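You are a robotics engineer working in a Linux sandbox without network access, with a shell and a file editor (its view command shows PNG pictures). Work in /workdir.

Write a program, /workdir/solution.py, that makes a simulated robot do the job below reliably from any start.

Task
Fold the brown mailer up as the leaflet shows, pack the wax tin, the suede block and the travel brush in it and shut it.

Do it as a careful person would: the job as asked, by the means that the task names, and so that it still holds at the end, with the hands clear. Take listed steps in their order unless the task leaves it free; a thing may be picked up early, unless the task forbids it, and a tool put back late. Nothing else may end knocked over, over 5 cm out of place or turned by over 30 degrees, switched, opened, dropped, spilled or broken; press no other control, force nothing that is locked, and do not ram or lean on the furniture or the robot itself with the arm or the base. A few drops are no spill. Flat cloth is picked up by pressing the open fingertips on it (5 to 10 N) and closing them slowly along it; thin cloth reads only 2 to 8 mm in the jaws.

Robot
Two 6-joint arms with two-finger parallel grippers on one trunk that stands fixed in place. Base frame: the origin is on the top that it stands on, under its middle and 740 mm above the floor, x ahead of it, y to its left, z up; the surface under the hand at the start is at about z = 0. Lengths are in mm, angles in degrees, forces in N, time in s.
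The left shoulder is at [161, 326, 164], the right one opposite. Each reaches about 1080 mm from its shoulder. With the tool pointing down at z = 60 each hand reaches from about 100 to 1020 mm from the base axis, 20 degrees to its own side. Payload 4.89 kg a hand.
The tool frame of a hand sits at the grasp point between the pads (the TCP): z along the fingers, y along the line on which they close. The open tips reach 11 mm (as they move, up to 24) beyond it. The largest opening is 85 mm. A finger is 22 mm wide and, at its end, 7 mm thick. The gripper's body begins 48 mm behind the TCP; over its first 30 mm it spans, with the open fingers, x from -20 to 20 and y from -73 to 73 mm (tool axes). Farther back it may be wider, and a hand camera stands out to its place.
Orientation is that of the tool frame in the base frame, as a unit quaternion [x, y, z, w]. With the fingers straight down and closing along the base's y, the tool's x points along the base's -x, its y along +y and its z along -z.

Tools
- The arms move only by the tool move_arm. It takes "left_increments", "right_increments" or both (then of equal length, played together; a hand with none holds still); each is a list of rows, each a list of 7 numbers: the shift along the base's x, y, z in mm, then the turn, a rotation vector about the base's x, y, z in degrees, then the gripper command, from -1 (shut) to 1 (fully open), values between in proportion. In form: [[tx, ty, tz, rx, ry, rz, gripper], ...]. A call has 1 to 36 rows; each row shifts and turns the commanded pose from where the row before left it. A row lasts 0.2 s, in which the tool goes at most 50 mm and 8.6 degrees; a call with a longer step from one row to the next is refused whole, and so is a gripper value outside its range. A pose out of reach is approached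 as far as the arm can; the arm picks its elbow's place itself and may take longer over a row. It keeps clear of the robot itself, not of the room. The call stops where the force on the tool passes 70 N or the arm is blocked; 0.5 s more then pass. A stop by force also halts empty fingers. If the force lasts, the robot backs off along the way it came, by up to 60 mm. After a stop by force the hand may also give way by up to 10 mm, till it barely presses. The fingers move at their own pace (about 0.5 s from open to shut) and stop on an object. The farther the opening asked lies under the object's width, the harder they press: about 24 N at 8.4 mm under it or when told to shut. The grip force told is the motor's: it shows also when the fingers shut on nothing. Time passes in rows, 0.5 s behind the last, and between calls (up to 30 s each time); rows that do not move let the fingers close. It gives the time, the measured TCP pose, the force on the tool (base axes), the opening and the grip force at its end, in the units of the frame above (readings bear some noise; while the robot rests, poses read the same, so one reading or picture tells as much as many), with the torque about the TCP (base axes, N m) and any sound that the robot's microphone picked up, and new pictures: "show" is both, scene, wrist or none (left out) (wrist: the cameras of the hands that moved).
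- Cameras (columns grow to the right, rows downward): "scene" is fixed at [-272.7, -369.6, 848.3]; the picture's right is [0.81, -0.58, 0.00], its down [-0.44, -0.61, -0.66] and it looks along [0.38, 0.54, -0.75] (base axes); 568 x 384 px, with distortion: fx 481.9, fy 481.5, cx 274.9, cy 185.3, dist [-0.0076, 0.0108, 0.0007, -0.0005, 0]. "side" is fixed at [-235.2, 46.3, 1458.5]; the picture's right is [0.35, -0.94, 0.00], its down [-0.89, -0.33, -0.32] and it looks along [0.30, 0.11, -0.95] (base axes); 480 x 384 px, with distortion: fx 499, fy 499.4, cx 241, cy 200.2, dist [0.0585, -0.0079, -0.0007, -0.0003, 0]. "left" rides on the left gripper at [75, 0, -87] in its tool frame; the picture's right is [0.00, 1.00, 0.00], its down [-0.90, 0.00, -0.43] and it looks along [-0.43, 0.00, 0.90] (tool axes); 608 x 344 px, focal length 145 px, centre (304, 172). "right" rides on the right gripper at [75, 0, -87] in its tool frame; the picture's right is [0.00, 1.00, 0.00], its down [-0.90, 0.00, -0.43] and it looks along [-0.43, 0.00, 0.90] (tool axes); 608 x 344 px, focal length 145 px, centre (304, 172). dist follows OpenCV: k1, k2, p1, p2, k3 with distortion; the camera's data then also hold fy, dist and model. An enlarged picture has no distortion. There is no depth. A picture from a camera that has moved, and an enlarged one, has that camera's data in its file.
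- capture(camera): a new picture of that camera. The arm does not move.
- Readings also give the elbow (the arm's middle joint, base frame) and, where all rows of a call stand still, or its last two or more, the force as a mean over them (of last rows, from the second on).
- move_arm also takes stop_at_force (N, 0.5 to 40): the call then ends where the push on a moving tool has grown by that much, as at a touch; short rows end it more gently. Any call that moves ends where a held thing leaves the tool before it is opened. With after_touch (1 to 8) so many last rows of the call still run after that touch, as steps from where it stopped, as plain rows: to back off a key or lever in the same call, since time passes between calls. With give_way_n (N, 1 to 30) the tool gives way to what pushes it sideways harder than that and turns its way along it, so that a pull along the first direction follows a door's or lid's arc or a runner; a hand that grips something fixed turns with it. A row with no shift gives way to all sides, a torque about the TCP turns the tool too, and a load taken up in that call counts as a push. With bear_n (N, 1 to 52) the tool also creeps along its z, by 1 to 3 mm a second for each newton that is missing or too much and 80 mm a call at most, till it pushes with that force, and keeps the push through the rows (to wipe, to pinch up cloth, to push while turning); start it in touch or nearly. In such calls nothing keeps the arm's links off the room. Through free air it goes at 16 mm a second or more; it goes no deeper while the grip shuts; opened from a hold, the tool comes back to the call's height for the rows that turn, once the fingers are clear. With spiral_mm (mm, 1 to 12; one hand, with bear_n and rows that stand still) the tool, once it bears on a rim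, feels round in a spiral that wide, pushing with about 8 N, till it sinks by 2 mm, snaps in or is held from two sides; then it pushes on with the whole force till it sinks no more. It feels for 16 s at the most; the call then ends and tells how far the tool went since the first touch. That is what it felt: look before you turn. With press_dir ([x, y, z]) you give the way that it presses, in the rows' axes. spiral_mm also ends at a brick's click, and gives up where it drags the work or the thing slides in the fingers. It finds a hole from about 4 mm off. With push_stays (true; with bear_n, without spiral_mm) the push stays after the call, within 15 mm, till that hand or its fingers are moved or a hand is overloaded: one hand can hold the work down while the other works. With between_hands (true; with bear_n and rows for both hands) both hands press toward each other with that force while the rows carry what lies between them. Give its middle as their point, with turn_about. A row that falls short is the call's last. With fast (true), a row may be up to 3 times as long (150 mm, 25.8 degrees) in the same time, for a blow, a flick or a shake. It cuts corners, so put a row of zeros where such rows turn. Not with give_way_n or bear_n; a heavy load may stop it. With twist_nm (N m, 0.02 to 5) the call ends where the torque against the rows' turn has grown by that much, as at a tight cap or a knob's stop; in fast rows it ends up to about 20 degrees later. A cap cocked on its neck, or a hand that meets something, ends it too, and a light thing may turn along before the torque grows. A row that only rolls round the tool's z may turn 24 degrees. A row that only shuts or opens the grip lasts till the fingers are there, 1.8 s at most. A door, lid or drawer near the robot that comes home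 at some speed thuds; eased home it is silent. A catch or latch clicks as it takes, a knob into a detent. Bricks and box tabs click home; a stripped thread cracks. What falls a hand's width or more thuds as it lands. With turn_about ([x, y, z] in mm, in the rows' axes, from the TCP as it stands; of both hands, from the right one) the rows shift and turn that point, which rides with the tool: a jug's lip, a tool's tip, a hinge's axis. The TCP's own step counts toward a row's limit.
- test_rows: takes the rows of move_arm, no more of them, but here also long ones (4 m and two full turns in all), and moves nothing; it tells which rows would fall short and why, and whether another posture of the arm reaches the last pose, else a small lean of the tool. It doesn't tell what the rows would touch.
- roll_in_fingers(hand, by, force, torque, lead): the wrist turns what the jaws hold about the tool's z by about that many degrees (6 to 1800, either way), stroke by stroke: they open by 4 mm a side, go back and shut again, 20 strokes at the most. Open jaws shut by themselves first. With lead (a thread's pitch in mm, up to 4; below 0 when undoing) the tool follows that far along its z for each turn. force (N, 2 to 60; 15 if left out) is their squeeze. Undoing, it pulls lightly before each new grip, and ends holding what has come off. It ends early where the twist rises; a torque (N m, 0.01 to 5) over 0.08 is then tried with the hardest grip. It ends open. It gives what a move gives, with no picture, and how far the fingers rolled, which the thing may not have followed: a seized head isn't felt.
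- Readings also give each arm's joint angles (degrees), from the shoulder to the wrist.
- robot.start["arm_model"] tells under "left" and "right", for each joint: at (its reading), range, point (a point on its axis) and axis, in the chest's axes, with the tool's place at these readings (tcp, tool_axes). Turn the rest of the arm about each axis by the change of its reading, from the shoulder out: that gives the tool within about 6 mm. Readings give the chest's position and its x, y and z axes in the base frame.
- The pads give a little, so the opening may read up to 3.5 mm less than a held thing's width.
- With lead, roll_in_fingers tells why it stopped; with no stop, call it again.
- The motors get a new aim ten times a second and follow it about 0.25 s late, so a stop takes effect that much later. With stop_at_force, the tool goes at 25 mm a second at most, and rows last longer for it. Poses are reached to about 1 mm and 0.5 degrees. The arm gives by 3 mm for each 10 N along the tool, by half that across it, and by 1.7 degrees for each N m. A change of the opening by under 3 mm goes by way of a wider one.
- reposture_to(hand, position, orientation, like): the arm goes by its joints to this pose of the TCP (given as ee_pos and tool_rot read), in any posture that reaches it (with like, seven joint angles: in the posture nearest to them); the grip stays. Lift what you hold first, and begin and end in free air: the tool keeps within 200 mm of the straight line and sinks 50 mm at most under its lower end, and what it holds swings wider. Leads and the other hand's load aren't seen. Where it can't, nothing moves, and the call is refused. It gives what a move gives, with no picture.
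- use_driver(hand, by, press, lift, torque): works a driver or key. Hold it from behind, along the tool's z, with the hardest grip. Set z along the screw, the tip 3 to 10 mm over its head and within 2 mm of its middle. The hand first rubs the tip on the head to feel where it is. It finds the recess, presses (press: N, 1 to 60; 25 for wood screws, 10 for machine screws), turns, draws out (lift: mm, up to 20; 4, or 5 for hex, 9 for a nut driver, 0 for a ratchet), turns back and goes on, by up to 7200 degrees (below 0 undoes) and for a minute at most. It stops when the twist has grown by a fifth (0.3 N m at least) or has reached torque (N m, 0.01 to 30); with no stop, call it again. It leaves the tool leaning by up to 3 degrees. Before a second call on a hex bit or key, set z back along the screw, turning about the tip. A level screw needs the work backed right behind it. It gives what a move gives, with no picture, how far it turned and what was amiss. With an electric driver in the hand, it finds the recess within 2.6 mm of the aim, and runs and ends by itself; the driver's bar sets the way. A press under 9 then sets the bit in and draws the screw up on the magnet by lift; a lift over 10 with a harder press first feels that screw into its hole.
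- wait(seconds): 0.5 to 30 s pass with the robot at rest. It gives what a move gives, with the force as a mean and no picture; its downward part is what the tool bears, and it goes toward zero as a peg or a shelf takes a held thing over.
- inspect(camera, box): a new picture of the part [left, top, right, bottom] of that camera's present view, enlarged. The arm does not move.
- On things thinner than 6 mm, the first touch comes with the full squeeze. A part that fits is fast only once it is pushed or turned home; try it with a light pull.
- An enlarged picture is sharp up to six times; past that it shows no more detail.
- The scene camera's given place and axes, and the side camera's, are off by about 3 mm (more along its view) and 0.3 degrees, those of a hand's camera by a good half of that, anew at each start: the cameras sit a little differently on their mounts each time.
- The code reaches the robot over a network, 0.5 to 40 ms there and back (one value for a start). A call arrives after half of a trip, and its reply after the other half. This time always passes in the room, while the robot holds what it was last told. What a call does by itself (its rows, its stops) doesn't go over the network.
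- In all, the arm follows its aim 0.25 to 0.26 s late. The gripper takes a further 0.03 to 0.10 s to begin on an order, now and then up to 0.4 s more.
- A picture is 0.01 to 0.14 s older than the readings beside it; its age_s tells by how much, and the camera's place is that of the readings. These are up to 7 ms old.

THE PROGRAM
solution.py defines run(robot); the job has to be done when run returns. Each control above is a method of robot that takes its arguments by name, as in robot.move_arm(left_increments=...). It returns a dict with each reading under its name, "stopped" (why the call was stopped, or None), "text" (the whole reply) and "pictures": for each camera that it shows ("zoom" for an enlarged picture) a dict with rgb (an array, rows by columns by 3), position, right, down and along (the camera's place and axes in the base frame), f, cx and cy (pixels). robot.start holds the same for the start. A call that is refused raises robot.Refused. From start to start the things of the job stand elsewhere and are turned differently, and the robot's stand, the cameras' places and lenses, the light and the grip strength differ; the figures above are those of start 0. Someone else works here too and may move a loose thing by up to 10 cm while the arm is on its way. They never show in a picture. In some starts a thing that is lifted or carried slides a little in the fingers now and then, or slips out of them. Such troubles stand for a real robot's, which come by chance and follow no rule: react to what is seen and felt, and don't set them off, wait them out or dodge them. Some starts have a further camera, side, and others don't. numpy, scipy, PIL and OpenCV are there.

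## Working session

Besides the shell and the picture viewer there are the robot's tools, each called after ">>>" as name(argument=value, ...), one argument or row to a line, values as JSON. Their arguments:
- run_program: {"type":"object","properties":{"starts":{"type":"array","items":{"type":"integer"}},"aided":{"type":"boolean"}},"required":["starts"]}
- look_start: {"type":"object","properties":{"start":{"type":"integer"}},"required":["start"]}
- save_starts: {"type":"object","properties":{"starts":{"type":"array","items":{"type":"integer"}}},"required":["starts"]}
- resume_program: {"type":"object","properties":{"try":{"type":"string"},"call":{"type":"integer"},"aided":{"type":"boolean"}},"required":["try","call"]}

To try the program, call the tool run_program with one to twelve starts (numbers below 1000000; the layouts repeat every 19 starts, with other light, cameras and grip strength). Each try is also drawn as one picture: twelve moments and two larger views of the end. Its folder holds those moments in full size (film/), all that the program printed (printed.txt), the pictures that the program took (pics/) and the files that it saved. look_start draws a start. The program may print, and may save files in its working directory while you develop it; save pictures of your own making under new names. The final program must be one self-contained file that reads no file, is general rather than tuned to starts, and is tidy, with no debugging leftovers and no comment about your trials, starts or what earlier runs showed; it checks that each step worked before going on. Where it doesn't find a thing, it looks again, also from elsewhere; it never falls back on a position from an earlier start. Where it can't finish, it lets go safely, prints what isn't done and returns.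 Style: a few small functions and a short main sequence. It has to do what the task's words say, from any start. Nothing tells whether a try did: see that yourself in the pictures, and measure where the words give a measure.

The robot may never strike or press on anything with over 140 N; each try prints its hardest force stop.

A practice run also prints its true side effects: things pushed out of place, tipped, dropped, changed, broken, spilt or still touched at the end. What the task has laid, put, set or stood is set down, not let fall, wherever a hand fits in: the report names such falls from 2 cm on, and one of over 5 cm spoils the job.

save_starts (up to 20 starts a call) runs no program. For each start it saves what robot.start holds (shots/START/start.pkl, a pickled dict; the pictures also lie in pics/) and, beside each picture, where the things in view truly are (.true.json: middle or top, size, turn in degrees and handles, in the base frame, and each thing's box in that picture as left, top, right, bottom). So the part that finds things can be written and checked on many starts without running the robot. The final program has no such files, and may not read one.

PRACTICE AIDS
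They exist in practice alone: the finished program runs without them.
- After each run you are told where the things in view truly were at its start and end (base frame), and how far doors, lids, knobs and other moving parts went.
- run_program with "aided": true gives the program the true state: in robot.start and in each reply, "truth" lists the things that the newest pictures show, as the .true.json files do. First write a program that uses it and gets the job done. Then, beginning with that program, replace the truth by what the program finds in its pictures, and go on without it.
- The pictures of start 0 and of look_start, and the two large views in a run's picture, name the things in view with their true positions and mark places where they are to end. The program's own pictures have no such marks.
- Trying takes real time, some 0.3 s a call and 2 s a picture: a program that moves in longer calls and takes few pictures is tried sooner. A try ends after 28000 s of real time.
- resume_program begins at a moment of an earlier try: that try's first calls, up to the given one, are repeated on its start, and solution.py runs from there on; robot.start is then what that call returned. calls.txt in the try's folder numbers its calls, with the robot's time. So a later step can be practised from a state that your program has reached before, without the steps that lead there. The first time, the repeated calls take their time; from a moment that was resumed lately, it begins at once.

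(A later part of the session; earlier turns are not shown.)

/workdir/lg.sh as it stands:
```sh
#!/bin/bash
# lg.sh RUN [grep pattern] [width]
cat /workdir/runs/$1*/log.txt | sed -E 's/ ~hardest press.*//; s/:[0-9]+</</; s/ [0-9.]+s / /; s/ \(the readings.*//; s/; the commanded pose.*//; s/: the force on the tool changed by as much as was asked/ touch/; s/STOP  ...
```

```bash
cd /workdir && ./lg.sh 050_start177 '.' 175 | awk '$1>=150 && $1<=340'
```

```text
151   c85 fold_front_wall<fold lF[-2 0 35] R[66 -95 89]
152   c86 fold_front_wall<fold L[-46 15 83]
152 SEE fold<fold_tray p87 [242 -18 -88] 344/352 err[-0.6 -1.7 -0.1] front=90(88) Lfe=-13(-12) Rfe=-13(-12)
154   c89 hold_floor<sweep_ear L[-44 16 83] R[68 -94 89]
157   c90 hold_floor<sweep_ear L[-60 -1 84]
158   c91 press<hold_floor L[-43 0 7]
159   c92 press<hold_floor L[-42 0 4] e[-0.2 -0.2 8. ] lF[-3 -4 23]
161   c93 sweep_ear<fold_ear lF[-3 -3 22] R[114 -91 11]
169   c94 sweep_ear<fold_ear lF[-8 -1 22] R[114 -12 84]
169 SEE fold_ear<fold_ears p95 [253 -10 -82] 113/135 err[-0.2  0.6 -0.3] front=74(64)
174   c97 sweep_ear<fold_ear lF[-7 0 21] R[116 84 10] e[-0.7 2.6 -1.8]
182   c98 sweep_ear<fold_ear lF[-5 0 23] R[62 26 19]
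184   c99 sweep_ear<fold_ear lF[-5 0 22] R[115 12 86]
184 SEE fold_ear<fold_ears p100 [252 -11 -82] 146/160 err[ 0.1 -0.2  0. ] front=74(64) back=69(68)
186   c102 hold_floor<fold_ears L[-37 -7 86] R[113 12 86]
189   c103 hold_floor<fold_ears R[60 -1 85]
190   c104 press<hold_floor R[42 -2 9]
191   c105 press<hold_floor R[43 0 4] e[0.6 0.1 7.9] rF[2 -6 24]
191 SEE fold<fold_tray p106 [252 -10 -82] 122/160 err[-0.3 -0.2 -0.5] front=74(64) Rfe=90(97) Rbe=90(88)
196   c108 sweep_ear<fold_ear L[-116 -89 11] rF[1 -4 22]
204   c109 sweep_ear<fold_ear L[-113 -14 83] rF[2 -2 23]
204 SEE fold_ear<fold_ears p110 [253 -11 -83] 190/196 err[ 0.7 -0.8 -0.1] front=72(72)
209   c112 sweep_ear<fold_ear L[-116 81 12] rF[1 -2 22]
216   c113 sweep_ear<fold_ear L[-61 27 19] rF[2 -3 23]
219   c114 sweep_ear<fold_ear L[-115 13 84] rF[0 -3 23]
219 SEE fold_ear<fold_ears p115 [253 -10 -83] 199/201 err[ 0.2 -1.3 -0.2] back=66(67)
220   c117 hold_floor<fold_ears L[-114 13 84] R[43 0 86]
223   c118 hold_floor<fold_ears L[-60 -1 85]
224   c119 press<hold_floor L[-42 0 8]
226   c120 press<hold_floor L[-42 -1 4] e[0.1 -0.8 7.8] lF[-5 -6 24]
226 SEE fold<fold_tray p121 [253 -11 -83] 198/210 err[-0.2  0.4 -0.5] Lfe=90(94) Lbe=90(89)
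232   c123 right_walls<fold lF[-4 -3 23] R[59 -81 90]
240   c124 right_walls<fold lF[-5 -1 24] R[31 105 144]
246   c125 right_walls<fold lF[-2 -3 23] R[160 81 216]
246 SEE fold<fold_tray p126 [254 -11 -83] 247/255 err[ 0.2  0.2 -0.4] front=81(82) back=81(81) lid=-31(-34)
248   c128 let_go<fold lF[-3 -3 23] R[159 79 216]
249   c129 let_go<fold L[-54 -3 38]
250   c130 let_go<fold L[-52 -2 130]
256   c131 overview<look_over L[-159 85 217] e[3.1 -1.6 1.8] R[156 49 216]
256 SEE look_over<fold p132 [253 -10 -83] 449/461 err[-0.7 -0.7 -0.2] front=82 back=82 lid=-35(-34)
258   c134 lift_side<fold_side L[-157 87 217] e[3.2 -1.6 2. ] R[157 50 216]
261   c135 lift_side<fold_side L[122 -9 84] R[231 24 85]
262   c136 press<lift_side L[125 -9 7] e[2.7 -1.4 -1.9]
264   c137 press<lift_side L[121 -7 4] e[-1.3 1.1 10. ] lF[-1 -4 18]
264   c138 bear<press L[121 -7 4] e[-1.3 1. 14.5] lF[-1 -4 28]
265   c139 lift_flap<lift_side lF[-1 -3 27] R[231 24 49]
265 SEE lift_flap<lift_side p140 [252 -10 -83] 51/52 err[-1.2 -1.2 -0.5] Ri=-0(0)
267   c142 catch_edge<lift_flap lF[-1 -4 27] R[231 27 5]
268   c143 catch_edge<lift_flap lF[-1 -3 27] R[229 27 1]
269   c144 catch_edge<lift_flap lF[-7 -3 29] R[224 25 1] e[3.5 2.6 0.7] rF[15 6 2]
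273   c145 catch_edge<lift_flap lF[-7 -4 29] R[190 22 52]
274   c146 lift_flap<lift_side lF[-6 -4 30] R[229 22 46]
274 SEE lift_flap<lift_side p147 [253 -7 -83] 48/50 err[-1.6 -0.5 -0.2] Ri=21(22)
277   c149 roll_side<fold_side lF[-7 -4 30] R[231 28 86]
278   c150 hold_floor<roll_side L[122 -7 89] e[-2.9 0.5 3.9] R[231 28 86]
280   c151 hold_floor<roll_side L[-61 -2 86]
281   c152 press<hold_floor L[-43 0 9]
282   c153 press<hold_floor L[-42 0 4] e[-0.4 0.3 8. ] lF[-2 -6 23]
284   c154 roll_side<fold_side lF[-1 -7 22] R[227 28 8]
290   c155 roll_side<fold_side lF[-5 0 22] R[83 29 28] e[-0.4 0.1 4.4] rF[5 -2 10] o6.8
291   c156 push_till_click<roll_side lF[-3 -2 22] R[83 30 22] e[-1.3 0.6 5.4] rF[1 0 9] o7.4
292   c157 push_till_click<roll_side lF[-3 -1 22] R[83 30 17] e[-1.3 0.6 5.9] rF[2 0 7] o7.4
292   c158 push_till_click<roll_side lF[-4 0 22] R[83 29 15] e[-1.4 0.3 9.5] rF[3 -1 25] o7.4
293   c159 push_till_click<roll_side lF[-4 -1 23] R[83 29 15] e[-1.3 -0. 11.5] rF[-1 1 29] o7.8
294   c160 push_till_click<roll_side lF[-5 -2 22] R[83 29 14] e[-1.3 -0.2 13.5] rF[1 -1 39] o7.0
295   c161 push_till_click<roll_side lF[-2 -1 21] R[83 28 14] e[-1.2 -0.6 15.7] rF[1 -2 43] o7.0
296   c162 push_till_click<roll_side lF[-4 -1 21] R[83 28 13] e[-1.3 -0.9 17.2] rF[-1 1 49] o7.7
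296   c163 push_till_click<roll_side lF[-4 -2 23] R[83 28 12] e[-1.4 -0.8 19.5] rF[4 -3 56] o7.3
300   c164 roll_side<fold_side lF[-4 -1 21] R[131 1 131] o20.3
300 SEE fold_side<fold p165 [255 -5 -82] 208/256 err[-2.5 -1.2 -0.2] Rw=45(50) Rr=85(40) Ri=88(70)
300 SEE fold<fold_tray p167 [256 -5 -82] 210/258 err[-2.8 -1.1 -0.3] Rw=45(50) Rr=85 Ri=94(70)
303   c169 let_go<fold lF[-3 -1 22] R[133 -6 131] o20.3
304   c170 let_go<fold L[-52 -1 41]
305   c171 let_go<fold L[-51 -3 133] e[-0.9 -1.6 2.9]
312   c172 overview<look_over L[-154 88 216] R[163 42 218] e[-0. 0.7 3. ]
312 SEE look_over<fold p173 [255 -7 -81] 462/528 err[-0.5 -1.8  0. ] Rw=46(50) Rr=56 Ri=94(70)
314   c175 roll_side<fold_side R[232 30 86]
315   c176 hold_floor<roll_side L[-156 90 217] R[232 30 86]
317   c177 hold_floor<roll_side L[-62 2 87] e[-1.8 2.1 2. ]
318   c178 press<hold_floor L[-44 1 9]
320   c179 press<hold_floor L[-41 0 4] e[0.8 0.3 8. ] lF[-3 -3 20]
320   c180 bear<press L[-41 0 4] e[1. 0.4 9.6] lF[-4 -3 26]
322   c181 roll_side<fold_side lF[-4 -5 26] R[227 29 7]
328   c182 roll_side<fold_side lF[-3 -2 26] R[83 28 29] e[0.1 -0.8 4.5] rF[4 -4 8] o7.0
329   c183 push_till_click<roll_side lF[-4 -2 25] R[83 30 22] e[-0.5 0.8 5.1] rF[4 -1 11] o7.1
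330   c184 push_till_click<roll_side lF[-4 -1 26] R[83 30 18] e[-1.6 0.6 6.9] rF[-1 1 14] o8.9
331   c185 push_till_click<roll_side lF[-4 -1 26] R[82 29 17] e[-1.8 0.3 10.9] rF[2 -1 30] o8.9
332   c186 push_till_click<roll_side lF[-4 -2 25] R[83 28 15] e[-1.6 -0.9 12.5] rF[4 -7 44] o8.9
333   c187 push_till_click<roll_side lF[-3 -1 22] R[83 28 15] e[-2. -1.4 14.3] rF[1 -2 42] o8.3
334   c188 push_till_click<roll_side lF[-3 -1 24] R[83 27 14] e[-2. -1.5 16.2] rF[-4 5 40] o8.3
334   c189 push_till_click<roll_side lF[-3 -2 24] R[83 27 14] e[-2.1 -1.6 18.6] rF[1 -2 51] o8.7
335   c190 push_till_click<roll_side lF[-3 -1 25] R[82 28 14] e[-2.3 -1.4 21.3] rF[3 -4 47] o8.7
338   c191 roll_side<fold_side lF[-3 0 25] R[129 1 132] o19.5
338 SEE fold_side<fold p192 [255 -7 -81] 112/226 err[-0.6 -3.3 -1.1] front=89(76) Rw=46(51) Rr=56 Ri=94(70)
338 SEE fold<fold_tray p194 [259 -5 -81] 135/219 err[-2.3  0.5 -0.4] front=89(76) Rw=47(51) Rr=85 Ri=82(70)
```

View /workdir/runs/050_start177/film.png

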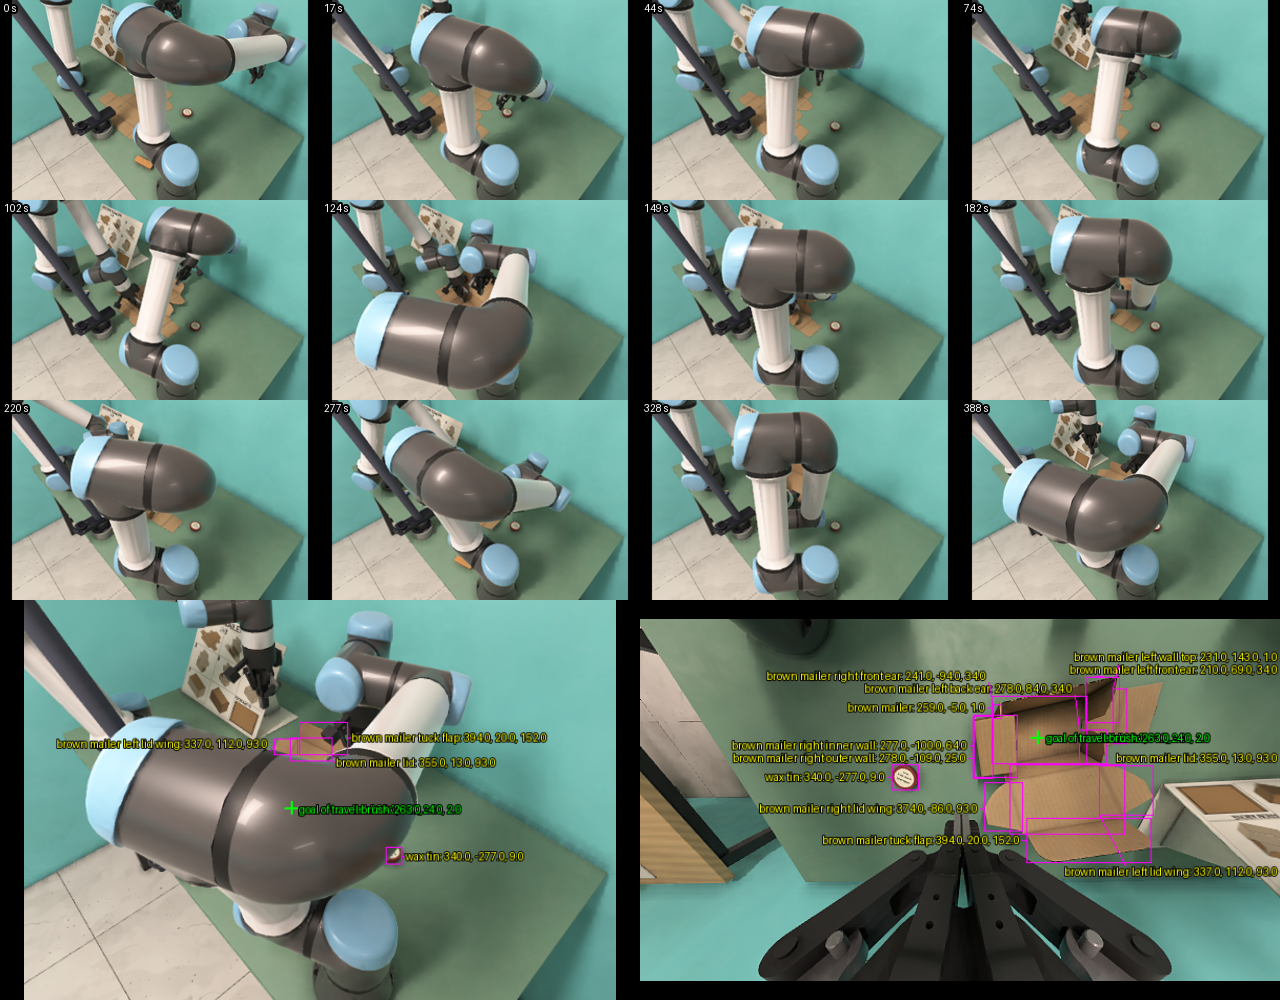

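```bash
cd /workdir && for r in 178 182 185; do echo == $r; ./lg.sh 050_start$r 'roll_side|push_till|press_tabs|SEE fold_ear|SEE fold<|SEE fold_side' 150 | sed -n '3,26p'; done
```

```text
== 178
232 SEE fold_ear<fold_ears p120 [243 -16 -88] 180/209 err[ 0.3  0.6 -0.2] front=76(77)
247 SEE fold_ear<fold_ears p125 [243 -16 -88] 181/183 err[ 0.1  0.8 -0.2] back=71(69)
254 SEE fold<fold_tray p131 [242 -15 -88] 174/174 err[-0.1 -0.1 -0.7] Rfe=90(93) Rbe=90(90)
266 SEE fold_ear<fold_ears p135 [242 -15 -88] 212/250 err[-0.3 -1.  -0.2] front=77(77)
281 SEE fold_ear<fold_ears p140 [242 -15 -88] 192/194 err[-0.3 -0.6 -0.1] back=70(69)
288 SEE fold<fold_tray p146 [243 -15 -88] 189/193 err[-0.7 -0.  -0.5] Lfe=90(90) Lbe=90(89)
308 SEE fold<fold_tray p151 [244 -16 -88] 231/234 err[-0.   0.6 -0.1] front=88(88) back=82(82) lid=-35(-36)
329   c168 roll_side<fold_side lF[-6 -4 30] R[232 29 86]
330   c169 hold_floor<roll_side L[123 -5 87] R[231 29 86]
332   c170 hold_floor<roll_side L[-59 0 87]
335   c173 roll_side<fold_side lF[-1 -3 25] R[228 28 7]
342   c174 roll_side<fold_side lF[-2 0 24] R[83 29 26] rF[-1 -3 4] o6.3
343   c175 push_till_click<roll_side lF[-3 -1 25] R[83 30 21] e[-0.2 0.6 3.6] rF[1 -1 7] o6.3
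344   c176 push_till_click<roll_side lF[-3 0 25] R[83 29 17] e[-0.2 0.5 5.8] rF[1 0 11] o6.3
345   c177 push_till_click<roll_side lF[-3 -1 26] R[83 29 14] e[-0.2 0.1 8.3] rF[2 0 22] o6.7
346   c178 push_till_click<roll_side lF[-2 0 24] R[83 29 14] e[-0.3 -0.2 10.7] rF[2 1 29] o6.7
346   c179 push_till_click<roll_side lF[-4 1 24] R[83 29 13] e[-0.3 -0.3 12.6] rF[3 -1 37] o6.7 ~heard: click
350   c180 roll_side<fold_side lF[-4 0 24] R[130 0 131] o20.5
350 SEE fold<fold_tray p181 [244 -15 -87] 225/234 err[-0.3 -0.4 -0.1] Rw=89 Rr=85(86) Ri=94(94)
371   c198 roll_side<fold_side L[-232 29 86] rF[5 -5 31]
373   c199 hold_floor<roll_side L[-232 29 86] R[-120 -7 84]
374   c200 hold_floor<roll_side R[60 0 84]
377   c203 roll_side<fold_side L[-228 29 7] rF[-1 -7 24]
383   c204 roll_side<fold_side L[-82 29 28] e[1.5 0. 4. ] lF[5 -2 8] o6.3 rF[1 -2 22]
== 182
240 SEE fold_ear<fold_ears p135 [243 -11 -88] 114/142 err[-0.6 -0.4 -0.6] front=80(70)
255 SEE fold_ear<fold_ears p140 [243 -13 -88] 141/180 err[ 1.2 -0.6 -0.4] front=80(70) back=68(67)
262 SEE fold<fold_tray p146 [243 -13 -88] 129/167 err[ 0.9 -0.5 -0.5] front=80(70) Rfe=90(96) Rbe=90(90)
274 SEE fold_ear<fold_ears p150 [244 -12 -88] 181/190 err[-0.7 -0.9 -0.1] front=73(73)
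289 SEE fold_ear<fold_ears p155 [245 -11 -89] 187/200 err[-1.  -0.5 -0.3] back=69(68)
296 SEE fold<fold_tray p161 [245 -13 -89] 182/197 err[ 0.5 -0.5 -0.5] Lfe=90(95) Lbe=90(89)
316 SEE fold<fold_tray p166 [245 -12 -89] 228/261 err[-0.4 -0.6 -0.7] front=86(88) back=83(82) lid=-35(-35)
337   c183 roll_side<fold_side lF[-8 -5 30] R[232 28 84]
338   c184 hold_floor<roll_side L[122 -8 85] R[232 28 84]
339   c185 hold_floor<roll_side L[-61 1 83]
343   c188 roll_side<fold_side lF[-2 -4 20] R[227 29 6]
349   c189 roll_side<fold_side lF[-4 -2 20] R[83 28 26] rF[2 -2 7] o6.9
350   c190 push_till_click<roll_side lF[-5 0 19] R[83 29 21] e[0.2 0.1 3.9] rF[3 -2 8] o7.3
351   c191 push_till_click<roll_side lF[-4 -1 20] R[84 29 16] e[-0.2 0.2 5. ] rF[3 0 16] o7.3
352   c192 push_till_click<roll_side lF[-5 -1 20] R[84 29 14] e[-0.2 -0.3 8.4] rF[4 -1 27] o7.3
353   c193 push_till_click<roll_side lF[-4 -2 19] R[84 29 13] e[-0.7 -0.4 10.4] rF[0 -1 33] o7.5
353   c194 push_till_click<roll_side lF[-3 -1 19] R[84 28 13] e[-0.8 -0.7 12.3] rF[0 0 40] o7.5
354   c195 push_till_click<roll_side lF[-4 -1 20] R[84 28 13] e[-0.6 -1. 14.6] rF[0 0 50] o7.5
355   c196 push_till_click<roll_side lF[-5 -1 20] R[84 28 12] e[-0.6 -1.2 16.6] rF[2 0 56] o7.5
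358   c197 roll_side<fold_side lF[-4 -1 20] R[127 0 130] o20.0
358 SEE fold_side<fold p198 [247 -14 -88] 183/233 err[ 1.4 -3.6 -0.7] Rw=88(90) Rr=85(77) Ri=94
360   c200 press_tabs<fold_side L[-44 3 86]
362   c201 press_tabs<fold_side L[-151 4 131] e[-0.6 3.8 0.6]
363   c202 press_tabs<fold_side R[81 1 70]
== 185
253 SEE fold_ear<fold_ears p136 [242 -14 -90] 167/170 err[ 0.9 -0.5 -0.2] front=69(70)
268 SEE fold_ear<fold_ears p141 [242 -14 -90] 188/191 err[ 0.5 -0.6 -0.2] back=68(67)
275 SEE fold<fold_tray p147 [241 -13 -89] 160/174 err[-0.  -0.8  0.1] Rfe=90(95) Rbe=90(88)
287 SEE fold_ear<fold_ears p151 [241 -11 -89] 186/192 err[-1.5 -1.2  0.4] front=76(76)
302 SEE fold_ear<fold_ears p156 [242 -11 -89] 194/207 err[-1.1 -0.7 -0.1] back=66(65)
309 SEE fold<fold_tray p162 [242 -13 -89] 189/191 err[-0.3 -0.8 -0.4] Lfe=90(92) Lbe=90(88)
330 SEE fold<fold_tray p167 [242 -13 -90] 245/259 err[-0.4 -0.7 -0.1] front=87(88) back=83(81) lid=-36(-34)
350   c183 roll_side<fold_side lF[-6 -3 28] R[233 29 85]
351   c184 hold_floor<roll_side L[122 -8 84] R[233 29 85]
352   c185 hold_floor<roll_side L[-59 -1 84]
356   c188 roll_side<fold_side lF[-3 -4 23] R[228 28 7]
362   c189 roll_side<fold_side lF[-4 -2 24] R[83 28 26] rF[-1 -3 3] o6.5
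363   c190 push_till_click<roll_side lF[-4 -1 23] R[83 29 20] rF[1 0 7] o6.5
364   c191 push_till_click<roll_side lF[-3 -2 23] R[83 29 16] e[0.1 -0.3 4.8] rF[2 0 15] o6.5
365   c192 push_till_click<roll_side lF[-3 -1 23] R[84 28 14] e[0.2 -0.6 8.1] rF[3 -1 27] o6.5
366   c193 push_till_click<roll_side lF[-4 -1 23] R[84 28 13] e[-0. -1. 10.3] rF[1 -3 33] o6.5
367   c194 push_till_click<roll_side lF[-4 -1 23] R[84 28 13] e[-0. -1.2 12.4] rF[-1 -3 40] o6.7
368   c195 push_till_click<roll_side lF[-3 -1 23] R[84 28 12] e[0.1 -1.2 14.5] rF[1 -3 46] o6.7
368   c196 push_till_click<roll_side lF[-3 -1 23] R[84 28 12] e[0. -1.4 16.5] rF[1 -3 56] o6.7
372   c197 roll_side<fold_side lF[-4 -1 23] R[131 0 130] o20.3
372 SEE fold_side<fold p198 [242 -14 -89] 218/249 err[ 0.3 -2.4 -1.1] Rw=91(90) Rr=85(77) Ri=94(102)
374   c200 press_tabs<fold_side L[-41 -2 85]
375   c201 press_tabs<fold_side L[-149 -1 129]
377   c202 press_tabs<fold_side R[81 0 69]
```

```bash
cd /workdir && cat vis/common.py | head -70; cat src/b_see.py
```

```text
import os; os.environ["OPENBLAS_NUM_THREADS"]="1"
import pickle,glob,sys,cv2,json,time,numpy as np
np.set_printoptions(precision=1,suppress=True,linewidth=200)
for f in sorted(glob.glob('/workdir/src/[a-x]_*.py')): exec(compile(open(f).read(),f,'exec'),globals())
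LAY=json.load(open('/workdir/loc/layouts.json'))
def kp(run,k): return pickle.load(open(glob.glob(f'/workdir/runs/{run}/k{k:02d}_*.pk')[0],'rb'))
def proj(p,X):
    d=(np.asarray(X,float)-p['position'])@np.array([p['right'],p['down'],p['along']]).T
    return d[...,:2]/d[...,2:]*p['f']+[p['cx'],p['cy']]
def say(*a,**k): pass
log=look=say
NM={'front wall':'front','back wall':'back','lid':'lid','tuck flap':'tuck'}
for s in('left','right'): NM.update({f'{s} front ear':f'{s} front ear',f'{s} back ear':f'{s} back ear',f'{s} lid wing':f'{s} wing',f'{s} outer wall':f'{s} wall',f'{s} wall top':f'{s} rim',f'{s} inner wall':f'{s} inner'})
def true_shape(T,last):
    s=dict(last); P={NM[n[13:]]:t for n,t in T.items() if 'now' in t}
    for n,t in P.items(): s[n]=t['now']
    ys=[];cs=[]
    for n,t in P.items():
        if n in('front','back','lid','tuck') or n.endswith(('wall','rim','inner')): ys.append((bearing(t['axis'])-bearing(PANELS[n][2])-s['yaw']+180)%360-180+s['yaw'])
    if ys: s['yaw']=np.mean(ys)
    for n,t in P.items():
        if PANELS[n][0]=='floor': cs.append(np.array(t['pivot'][:2])-spin(z=s['yaw']).apply([*PANELS[n][1],0])[:2])
    if 'brown mailer' in T: cs.append(T['brown mailer']['centre'][:2])
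    if cs: s['x'],s['y']=np.mean(cs,0)
    return s
def draw(p,shape,col=(255,255,0)):
    im=p['rgb'].copy(); m=silhouette(p,folded(shape,CORNERS)); im[cv2.morphologyEx(m,cv2.MORPH_GRADIENT,np.ones((2,2),np.uint8))>0]=col; return im
def tile(ims,n=3,f='/workdir/v.png'):
    ims=list(ims)
    while len(ims)%n: ims.append(ims[0]*0)
    cv2.imwrite(f,np.vstack([np.hstack(ims[i:i+n]) for i in range(0,len(ims),n)])[...,::-1])
def pics_of(d): return [tinted({**d['pics'][c],'hand':h}) for h,c in HANDS.items() if c in d['pics']]
CAMD={(h,i):(2 if i<3 else .2) for h in HANDS for i in range(6)}
def true_mount(run,ks=range(0,15)):
    s=flat(240,-10,-90); data=[]
    for i,f in enumerate(sorted(glob.glob(f'/workdir/runs/{run}/k*.pk'))):
        d=pickle.load(open(f,'rb')); s=true_shape(d['truth'],s)
        if i in ks and d['tag']!='item': data.append((s,pics_of(d)))
    m=dict.fromkeys(CAMD,0.)
    for near in(4,2,1.5,1):
        E=[];J=[]
        for s,ps in data:
            pts=np.vstack(folded(s,EDGES)); sh=[{**s,**m},*({**s,**m,k:m[k]+.1} for k in m)]
            for p in ps: e,j=edge_errors(p,sh,[pts]*13,10); E.append(e); J.append(j*10)
        e=np.concatenate(E); J=np.vstack(J); w=J.T/(1+(e/near)**2)**2/16; sp=vec(*CAMD.values())
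        st=np.linalg.solve(w@J+np.diag(sp**-2),w@e-vec(*m.values())/sp**2); m={k:m[k]+x for k,x in zip(m,st)}
    return m
def recs(run):
    out=[]; d=glob.glob(f'/workdir/runs/{run}')[0]
    with open(d+'/rec.pk','rb') as f:
        try:
            while 1: r=pickle.load(f); r['dir']=d; out.append(r)
        except EOFError: pass
    return out
def rpics(r): return [tinted({**p,'rgb':cv2.imread(f"{r['dir']}/pics/{p['n']:03d}_{p['cam']}.png")[...,::-1].copy()}) for p in r['pics']]
def rtruth(r):
    T={}
    for p in r['pics']: T.update(p.get('truth',{}))
    return T
def rec(run,n,kind=None): return next(r for r in recs(run) if r['pics'][0]['n']==n and kind in(None,r['kind']))
import functools
@functools.lru_cache(None)
def files(d):
    caps=[int(l.split()[0]) for l in open(d+'/calls.txt') if 'capture' in l]
    fs=sorted((f for f in glob.glob(d+'/pics/*.png') if '/000_' not in f),key=lambda f:int(os.path.basename(f).split('_')[0])); assert len(fs)==len(caps),(len(fs),len(caps))
    return dict(zip(caps,fs))
def rpics(r): return [tinted({**p,'rgb':cv2.imread(files(r['dir'])[p['n']])[...,::-1].copy()}) for p in r['pics']]
def box_on(im,p,size,pose,z,col):
    pts=np.c_[placed(oblong(*size[:2]),*pose),[z]*4]; cv2.polylines(im,[np.int32(8*proj(p,pts))],True,col,1,shift=3)
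def show_close(r):


def both_halves(*outline):
    return [*outline, *((-x, y) for x, y in outline[::-1])]


def blank_panels():
    """Each panel's parent, a point and the direction of its crease, and its outline on the flat blank."""
    ear = [(83.5, 51.5), (125, 51.5), (128.5, 55), (128.5, 93), (103, 107.5), (83.5, 109)]
    wing = [(77.5, 112.5), (90, 116), (100, 121), (110, 128), (120, 138), (131.5, 152), (131.5, 181.5), (77.5, 200)]
    corner = [vec(52, 239.5) + 22 * unit(a) for a in range(0, 91, 15)]
    notch = [vec(0, -110) + 10.5 * unit(a) for a in (0, 30, 60)]
    panels = {"floor": (None, (0, 0), (1, 0), both_halves((85.8, -48.7), (85.8, 48.7))),
              "front": ("floor", (0, -48.7), (-1, 0), both_halves((83.5, -48.7), (83.5, -110), *notch, (0, -99.5))),
              "back": ("floor", (0, 48.7), (1, 0), both_halves((83.5, 48.7), (83.5, 110.4))),
              "lid": ("back", (0, 110.4), (1, 0), both_halves((77.5, 110.4), (77.5, 205.3))),
              "tuck": ("lid", (0, 205.3), (1, 0), both_halves((74, 205.3), *corner))}
    for hand, side in HANDS.items():
        for name, parent, outline in (("front ear", "front", np.multiply(ear, (1, -1))), ("back ear", "back", ear), ("wing", "lid", wing),
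                                      ("wall", "floor", [(85.8, -49), (147.8, -49), (147.8, 49), (85.8, 49)]),
                                      ("rim", f"{side} wall", [(147.8, -47), (152.3, -47), (152.3, 47), (147.8, 47)]),
                                      ("inner", f"{side} rim", [(152.3, -46.5), (213.3, -43.3), (213.3, 43.3), (152.3, 46.5)])):
            panels[f"{side} {name}"] = (parent, (hand * outline[0][0], 0), (0, -hand), np.multiply(outline, (hand, 1)))
    return panels


PANELS = blank_panels()
CREASES = list(PANELS)[1:]


def edge_pairs(outline):
    """Points every few millimetres round an outline, each followed by one a little farther on."""
    points = []
    for a, b in zip(np.array(outline), np.roll(outline, -1, 0)):
        count = int(np.linalg.norm(b - a) / 6)
        points += [a + (b - a) * (k + 0.5 + step) / count for k in range(count) for step in (0, 0.1)]
    return points


CORNERS = [np.array([(*p, 0, 1) for p in panel[3]]) for panel in PANELS.values()]
EDGES = [np.array([(*p, 0, 1) for p in edge_pairs(panel[3])]) for panel in PANELS.values()]


def folded(shape, points):
    """Each panel's points in the base frame, for a shape that gives x, y, yaw and the creases' angles."""
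    frames = {}
    for name, (parent, point, axis, _) in PANELS.items():
        frame = np.eye(4)
        if parent:
            frame[:3, :3] = cv2.Rodrigues(np.radians(shape[name]) * vec(*axis, 0))[0]
            frame[:3, 3] = vec(*point, 0) - frame[:3, :2] @ point
        else:
            frame[:3, :3], frame[:3, 3] = cv2.Rodrigues(np.radians([0, 0, shape["yaw"]]))[0], (shape["x"], shape["y"], CARD / 2)
        frames[name] = frames.get(parent, np.eye(4)) @ frame
    return [p @ frame[:3].T for p, frame in zip(points, frames.values())]


def flat(x, y, yaw):
    return {"x": x, "y": y, "yaw": yaw, **dict.fromkeys(CREASES, 0.0)}


def camera_axes(picture):
    return np.array([picture["right"], picture["down"], picture["along"]])


def in_view(picture, points):
    return (points - picture["position"]) @ camera_axes(picture).T


def pixels(picture, seen):
    return seen[..., :2] / np.maximum(seen[..., 2:], 1) * picture["f"] + (picture["cx"] - 0.5, picture["cy"] - 0.5)


def sample(image, where):
    return cv2.remap(image, where.astype(np.float32), None, cv2.INTER_LINEAR, borderValue=0)


def ramp(values, low, high):
    return np.clip((values - low) / (high - low), 0, 1).astype(np.float32)


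# Edges of the open gripper in its own camera's view, in the tool frame: two ends, and a step toward the background.
GRIPPER_EDGES = (((-10.4, 42.6, 5), (-10.4, 42.6, -25), (0, -0.9, 0)), ((11.6, 43.6, 8.1), (11.6, 48, 8.1), (0, 0, 0.9)),
                 ((12.6, 8, -49.4), (12.6, 12, -49.4), (0, 0, 0.45)))


def mount_error(picture, place, turn):
    """How far a hand's camera sits off its given place, along its own axes, from where it sees the dark gripper."""
    errors = np.mgrid[-4:4:25j, -4:4:25j, -7:7:43j].reshape(3, -1).T
    green, contrast = cv2.GaussianBlur(picture["rgb"][..., 1].astype(np.float32), (0, 0), 0.8), 0
    for side in (-1, 1):
        points = np.vstack([(np.linspace(a, b, 5) + np.multiply(step, side)) * (1, y, 1) for a, b, step in GRIPPER_EDGES for y in (-1, 1)])
        contrast += side * sample(green, pixels(picture, in_view(picture, place + turn.apply(points)) - errors[:, None])).sum(axis=1)
    return errors[np.argmax(contrast - (errors ** 2).sum(axis=1))]


TABLE_TINT = (-18, 17)


def tints(picture):
    """How warm, how yellow and how bright each pixel is. The first two are ratios of the channels, which shade hardly changes."""
    r, g, b = 100 * np.log(cv2.GaussianBlur(picture["rgb"].astype(np.float32), (0, 0), 0.8) + 8).transpose(2, 0, 1)
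    return np.dstack([r - g, g - b, g])


def colour_cast(picture):
    """How far a camera's tints are off, judged by the green table top between the arms."""
    top = sample(tints(picture), pixels(picture, in_view(picture, np.mgrid[0:260:5, -340:340:5, :1][..., 0].T)))
    return np.float32([*np.median(top[(top[..., 0] < -4) & (top[..., 2] > 410)], axis=0)[:2] - TABLE_TINT, 0])


def tinted(picture, cast):
    """Adds colour maps to a picture."""
    warm, yellow, g = (tints(picture) - cast).transpose(2, 0, 1)
    brown = np.clip((yellow + 0.5 * warm - 24) / 12, -1, 1)
    card = brown * np.where(brown > 0, ramp(yellow, 14, 24), np.maximum(ramp(-warm, 2, 8) * ramp(g, 350, 390), ramp(g, 460, 485)))
    green = -warm * ramp(yellow + 0.4 * warm, -2, 4) * ramp(g, 385, 400)
    table = ramp(green / np.median(np.append(green[green > 6], 20)), 0.3, 0.5)
    return {**picture, "card": card, "table": table, "thing": 1 - table, "red": ramp(warm - yellow, 8, 35),
            "blue": ramp(-yellow, 15, 40), "orange": ramp(warm + yellow + (g + warm - 480) / 5, 35, 95), "light": (g + warm) / 100}


def silhouette(picture, outlines):
    mask = np.zeros(picture["rgb"].shape[:2], np.uint8)
    for outline in outlines:
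        seen, kept = in_view(picture, outline), []
        for a, b in zip(seen, np.roll(seen, -1, 0)):
            kept += [a] * int(a[2] > 8) + [a + (b - a) * (8 - a[2]) / (b[2] - a[2] + 1e-9)] * int((a[2] > 8) != (b[2] > 8))
        if kept:
            cv2.fillPoly(mask, [np.int32(8 * pixels(picture, np.array(kept)))], 1, shift=3)
    return mask


def agreement(shape, pictures):
    """Card pixels under a shape speak for it. Others speak more strongly against it, as other things are brown too."""
    outlines = folded(shape, CORNERS)
    covered = np.concatenate([p["card"][silhouette(p, outlines) > 0] for p in pictures])
    return float(np.minimum(covered, 3 * covered).sum())


def edge_errors(picture, shape, points, reach):
    """How many mm the card's outline lies off the model's, at the points where that shows; and how each change moves them."""
    seen, mask = in_view(picture, points), silhouette(picture, folded(shape, CORNERS))
    place, scale = pixels(picture, seen[:, ::2]), seen[0, ::2, 2] / picture["f"]
    normal = (pixels(picture, seen[0, 1::2]) - place[0]) @ [[0, 1], [-1, 0]]
    normal /= np.linalg.norm(normal, axis=1, keepdims=True) + 1e-9
    inside = sample(mask, place[0, :, None] + normal[:, None] * vec(-2.5, 2.5)[:, None]).astype(int) @ (1, -1)
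    normal *= inside[:, None]
    steps = np.arange(-reach - 4, reach + 5)
    profile = sample(picture["card"], place[0, :, None] + normal[:, None] * steps[:, None])
    smooth = cv2.blur(profile, (3, 1))
    clear = np.minimum(smooth[:, 1:-7], -smooth[:, 7:-1])
    best = np.argmax(clear - 0.3 * (steps[4:-4] / reach) ** 2, axis=1)
    window = np.take_along_axis(profile, best[:, None] + np.arange(9), axis=1)
    offset = best - reach - 4.5 + ramp(window, -0.3, 0.3).sum(axis=1)
    good = (clear.max(axis=1) > 0.4) & (seen[0, ::2, 2] > 25)
    moves = np.einsum("pni,ni->np", place[1:] - place[0], normal)
    return (offset * scale - CARD / 2)[good], (moves * scale[:, None])[good]


def fitted(guess, doubts, pictures):
    """The shape near the guess whose outline best meets the pictures; doubts tells what may be off, and how far."""
    shape, spread = dict(guess), vec(*doubts.values())
    for reach, near in ((30, 12), (20, 8), (14, 5), (10, 3), (8, 2), (6, 1.5), (6, 1.5)):
        points = np.array([np.vstack(folded(s, EDGES)) for s in (shape, *({**shape, k: shape[k] + 0.1} for k in doubts))])
        errors, moves = map(np.concatenate, zip(*(edge_errors(p, shape, points, reach) for p in pictures)))
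        moves, strayed, step = 10 * moves, vec(*(shape[k] - guess[k] for k in doubts)), np.zeros(len(doubts))
        for _ in range(4):
            weighted = moves.T / (1 + ((errors - moves @ step) / near) ** 2) ** 2 / (2 * near) ** 2
            step = np.linalg.solve(weighted @ moves + np.diag(spread ** -2), weighted @ errors - strayed / spread ** 2)
        shape.update({k: shape[k] + change for k, change in zip(doubts, step)})
    return shape, errors


def bent_onto(shape, before, angles, pictures):
    """Bends creases that were to get these angles till the shape covers the card best; the angles have the benefit of the doubt."""
    def score(shape):
        sunk = -np.vstack(folded(shape, CORNERS))[:, 2].min()
        overbent = sum(max(0, shape[k] - max(0, before[k], angles[k]) - 8) for k in angles)
        return agreement(shape, pictures) - 3 * sum(abs(shape[k] - angles[k]) for k in angles) - 100 * (max(0, sunk - 5) + overbent)

    def bent(shape, crease, by, undone):
        return {**shape, crease: shape[crease] + by, **{k: shape[k] - by * undone for k in angles if PANELS[k][0] == crease}}

    starts = [{k: before[k] + part * (angles[k] - before[k]) for k in angles} for part in np.linspace(1, 0, 5)]
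    shape = max(({**shape, **start} for start in (*starts, dict.fromkeys(angles, 0))), key=score)
    for k, angle in angles.items():
        shape = max(({**shape, k: value} for value in {shape[k], *np.linspace(before[k], angle, 5), 0, angle / 3, -angle / 2}), key=score)
    for step in (16, 8, 8, 4):
        for k in angles:
            carries = any(PANELS[other][0] == k for other in angles)
            shape = max([shape, *(bent(shape, k, by, undone) for by in (-step, step) for undone in {0, carries})], key=score)
    return shape


def shifted_onto(shape, pictures):
    """Slides and turns a shape till it covers the card in the pictures best."""
    for step in (40, 40, 25, 25, 15, 15, 8, 8, 4):
        for key, size in (("x", step), ("y", step), ("yaw", step / 4)):
            shape = max(({**shape, key: shape[key] + way * size} for way in (0, -1, 1)), key=lambda s: agreement(s, pictures))
    return shape
```

```bash
cd /workdir && for d in runs/0{3[5-9],4[0-4],50}_start*; do a=$(grep -E 'SEE fold_ear' $d/log.txt | grep -oE ' front=[0-9]+\([0-9]+\)' | sed -E 's/.*\(([0-9]+)\)/\1/' | tr '\n' ' '); b=$(grep -E 'SEE (fold:|look_over)' $d/log.txt | grep -E 'front=.*back=.*lid=' | grep -oE '(front|back)=[0-9]+(\([0-9]+\))?' | tr '\n' ' '); c=$(grep -c 'press_tabs.*R\[8\|press_tabs.*L\[-8' $d/log.txt); [ -n "$a" ] && echo "${d#runs/} $a| $b| $c $(tail -n1 $d/printed.txt | cut -c1-12)"; done | cut -c1-150
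```

```text
035_start0 78 79 | front=92(92) back=81(82) | 0 The mailer i
035_start11 75 78 | front=88(90) back=84(83) | 0 The mailer i
035_start12 80 79 | front=90(92) back=83(82) | 0 The mailer i
035_start15 76 77 | front=88(89) back=86(85) | 0 The mailer i
035_start36 75 79 | front=91(91) back=85(85) | 0 Not finished
035_start7 78 79 | front=91(91) back=82(82) | 0 Not finished
035_start8 72 72 78 | front=90(90) back=82(81) | 5 The mailer i
035_start9 81 90 90 | front=91(91) back=82(83) | 0 Not finished
036_start14 74 77 | front=86(88) back=82(83) | 0 The mailer i
036_start18 76 78 | front=89 back=68 front=88(88) back=81(81) | 7 The mailer i
036_start2 76 77 | front=88(88) back=82(82) | 0 The mailer i
036_start36 76 77 | front=89(88) back=85(84) | 0 The mailer i
036_start5 74 78 | front=89(88) back=84(81) | 7 The mailer i
036_start8 75 78 | front=89(89) back=82(82) | 0 The mailer i
036_start9 76 77 | front=88(88) back=81(16) front=88(88) back=20(17) front=88 back=54 front=88(88) back=25(17) front=88 back=54 front=88(88) back=29(1
037_start104 77 87 | front=89(88) back=84(83) | 0 Not finished
037_start111 70 | front=77 back=66 front=77 back=66 front=77 back=66 front=77 back=66 front=77 back=66 front=77 back=66 | 0 Not finished
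037_start113 76 76 | front=87(87) back=81(81) | 6 The mailer i
037_start115 76 76 76 | front=87(88) back=82(82) | 0 The mailer i
037_start118 77 77 | front=88(88) back=82(82) | 0 The mailer i
037_start120 76 76 | front=87(87) back=82(83) | 0 The mailer i
037_start124 76 76 77 | front=88(88) back=81(81) | 8 The mailer i
037_start127 77 76 | front=89(88) back=84(83) | 0 The mailer i
038_start104 77 76 | front=90(89) back=82(83) | 0 The mailer i
038_start111 74 71 | front=88(88) back=86(82) | 0 The mailer i
038_start114 70 78 | front=87(88) back=80(81) | 2 The mailer i
038_start117 77 77 | front=88(88) back=82(82) | 0 Not finished
038_start121 76 70 | front=87(88) back=79(81) | 0 Not finished
038_start125 76 76 | front=86(87) back=82(82) | 4 The mailer i
038_start126 76 77 | front=88(88) back=82(82) | 0 The mailer i
038_start129 77 77 | front=88(88) back=84(82) | 8 The mailer i
038_start131 77 | front=91(88) back=81(42) | 0 Not finished
040_start117 76 77 | front=88(88) back=83(82) | 0 The mailer i
040_start131 77 | front=89(88) back=81(36) | 0 Not finished
040_start132 76 76 | front=88(88) back=81(81) | 3 The mailer i
040_start135 70 76 | front=88(88) back=82(83) | 0 The mailer i
040_start138 77 77 77 | front=90(88) back=83(82) | 0 The mailer i
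040_start141 73 75 | front=91(88) back=83(82) | 35 Not finished
040_start142 70 76 | front=87(88) back=83(83) | 0 Not finished
040_start145 78 78 | front=90(90) back=83(82) | 0 The mailer i
040_start147 77 77 | front=88(88) back=83(83) | 0 The mailer i
042_start131 76 77 | front=89(88) back=83(83) | 0 The mailer i
042_start141 73 77 | front=89(89) back=80(80) | 0 Not finished
042_start142 76 76 | front=89(88) back=82(82) | 0 Not finished
042_start149 70 70 | front=87(88) back=81(82) | 0 The mailer i
042_start158 74 76 | front=88(88) back=82(82) | 0 The mailer i
042_start159 74 78 | front=89(88) back=82(82) | 0 The mailer i
042_start162 76 76 | front=88(88) back=82(82) | 0 The mailer i
042_start163 76 | front=85(88) back=81(80) | 0 Not finished
042_start165 77 74 | front=89(88) back=83(83) | 0 The mailer i
042_start167 69 69 75 | front=86(87) back=85(83) | 0 The mailer i
044_start141 73 78 | front=89(89) back=82(82) | 0 The mailer i
044_start142 76 76 | front=89(88) back=82(82) | 0 The mailer i
044_start163 71 77 | front=85(88) back=83(82) | 0 The mailer i
044_start164 76 76 77 | front=88(88) back=82(82) | 2 The mailer i
044_start166 76 77 | front=86(88) back=86(82) | 0 The mailer i
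044_start170 76 77 | front=87(88) back=83(83) | 0 The mailer i
044_start171 76 75 | front=89(88) back=82(82) | 0 The mailer i
044_start172 75 75 76 | front=87(87) back=83(82) | 0 The mailer i
044_start173 70 77 | front=89(88) back=81(82) | 0 Not finished
044_start174 72 77 | front=89(89) back=82(83) | 0 The mailer i
044_start175 76 76 76 | front=87(88) back=82(83) | 0 The mailer i
050_start177 64 64 72 | front=81(82) back=81(81) front=82 back=82 | 0 Not finished
050_start178 77 77 | front=88(88) back=82(82) | 0 The mailer i
050_start179 72 77 | front=87(88) back=82(82) | 0 The mailer i
050_start180 77 78 | front=88(88) back=82(82) | 0 The mailer i
050_start181 75 77 | front=87(87) back=83(83) | 0 The mailer i
050_start182 70 70 73 | front=86(88) back=83(82) | 7 The mailer i
050_start183 76 78 | front=88(89) back=82(82) | 0 The mailer i
050_start184 76 76 | front=88(88) back=84(83) | 0 The mailer i
050_start185 70 76 | front=87(88) back=83(81) | 6 The mailer i
050_start186 76 77 | front=79(49) front=88(88) back=86(84) | 0 The mailer i
050_start187 70 70 77 | front=87(88) back=83(81) | 6 The mailer i
050_start188 76 76 | front=88(87) back=83(82) | 0 The mailer igrep: runs/043_start142/log.txt: No such file or directory
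grep: runs/043_start142/log.txt: No such file or directory
grep: runs/043_start142/log.txt: No such file or directory
```

```bash
cd /workdir && ./lg.sh 050_start186 'SEE|FAIL' 190 | awk '$1>=150 && $1<=262'; echo; ./lg.sh 050_start187 '.' 170 | awk '($1>=405 && $1<=450) || ($1>=585 && $1<=600)'
```

```text
156 SEE lift_flap<grab_flap p87 [188 88 209] 106/124 err[ 0.1  0.7 -0.3] front=79(50) tuck=28(28)
183 SEE drag<fetch_blank p106 [240 -15 -90] 235/333 err[-2.2 -0.2  0.4]
188 SEE lead_over<fold_back_wall p109 [240 -14 -90] 216/259 err[-1.8 -0.5  0. ] front=79(49)
223 SEE fold<fold_tray p123 [234 -13 -88] 128/196 err[-2.4 -6.   1.9] front=79(49) back=-1(82) lid=-1(-42) tuck=-4 Lbe=-7(-15) Rbe=9(-15)
233 SEE look_over<fold p129 [240 -15 -90] 278/332 err[-0.3  0.1 -0.1] back=84 lid=-47(-42) tuck=43(39) Lbe=-7(-15) Rbe=9(-15)
242 SEE lift_flap<fold_front_wall p137 [241 -16 -90] 252/255 err[-0.1  0.5 -0.2] front=47(49)
258 SEE fold<fold_tray p143 [239 -15 -90] 338/363 err[-0.3 -1.  -0.2] front=88(87) Lfe=-11(-12) Rfe=-9(-12)

406   c209 hold_floor<fold_ears R[58 2 85]
407   c210 press<hold_floor R[42 2 9]
408   c211 press<hold_floor R[41 0 4] e[-0.6 -0.4 8.2] rF[7 -4 26]
408 SEE fold<fold_tray p212 [215 -15 -87] 123/162 err[ 0.3 -0.5 -0.8] front=81(70) Rfe=90(96) Rbe=90(91)
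413   c214 sweep_ear<fold_ear L[-115 -87 14] e[0.3 1.4 4.3] rF[6 -4 25]
420   c215 sweep_ear<fold_ear L[-63 -22 26] e[50. -9.5 -59. ] rF[1 -1 3] STOP row 32 (right hand): the force on the tool passed its limit at 70 N
420 FAILED sweep_ear<fold_ear stopped in row 32 (right hand): the force on the tool passed its limit at 70 N
421   c216 let_go<fold L[-69 -9 68]
422   c217 let_go<fold L[-69 -6 132] e[-1.3 4.1 1.8]
423   c218 let_go<fold R[54 1 47]
424   c219 let_go<fold R[54 4 131] e[1.1 3.7 1.4]
431   c220 overview<look_over L[-169 113 215] R[152 98 212] e[1.9 -0.6 -2.5]
431 SEE look_over<fold p221 [229 -59 -94] 389/442 err[-0.9 -0.3 -0.1]
432   c223 let_go<recentre L[-224 76 215]
433   c224 let_go<recentre R[96 98 213] e[1.7 -0.3 -2.4]
435   c225 stand_by<recentre L[-315 89 281]
440   c226 recentre<fold R[30 -54 84] o39.9
442   c227 close_on<recentre R[30 -56 36] o2.2
443   c228 drag<recentre R[24 -58 36] o2.2
444   c229 drag<recentre R[18 -61 36] o2.2
444   c230 drag<recentre R[11 -65 36] rF[1 0 3] o2.2
445   c231 drag<recentre R[5 -68 36] rF[1 1 5] o2.2
446   c232 drag<recentre R[-1 -71 36] rF[0 0 6] o2.2
447   c233 drag<recentre R[-6 -75 36] rF[0 0 3] o2.2
447 SEE drag<recentre p234 [202 -18 -90] 195/247 err[ 0.3 -0.6 -0.1] front=81(90) Lfe=-15(62)
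449   c236 recentre<fold R[29 -45 104] e[1.1 1.6 -2.4] o40.1
585   c318 catch_edge<lift_flap L[-192 23 51] rF[9 -3 34]
586   c319 lift_flap<lift_side L[-228 22 44] e[1.4 0. -3.4] rF[9 -4 33]
586 SEE lift_flap<lift_side p320 [202 -18 -90] 51/51 err[-1.  -3.1 -1.3] Li=24(23)
590   c322 roll_side<fold_side L[-234 29 87] rF[7 -4 32]
591   c323 hold_floor<roll_side L[-234 28 87] R[-122 -6 82] e[-2.4 1.9 -3.5]
592   c324 hold_floor<roll_side R[59 0 79] e[-1. 0. -5.6]
593   c325 press<hold_floor R[42 3 4] e[-0.1 3. -3.9] rF[0 0 3] STOP row 2 (right hand): the force on the tool passed its limit at 70 N
593 FAILED press<hold_floor stopped in row 2 (right hand): the force on the tool passed its limit at 70 N
594   c326 let_go<fold L[-243 41 130] rF[0 -1 3]
595   c327 let_go<fold L[-243 41 129]
596   c328 let_go<fold R[53 2 48]
597   c329 let_go<fold R[52 3 130]
```

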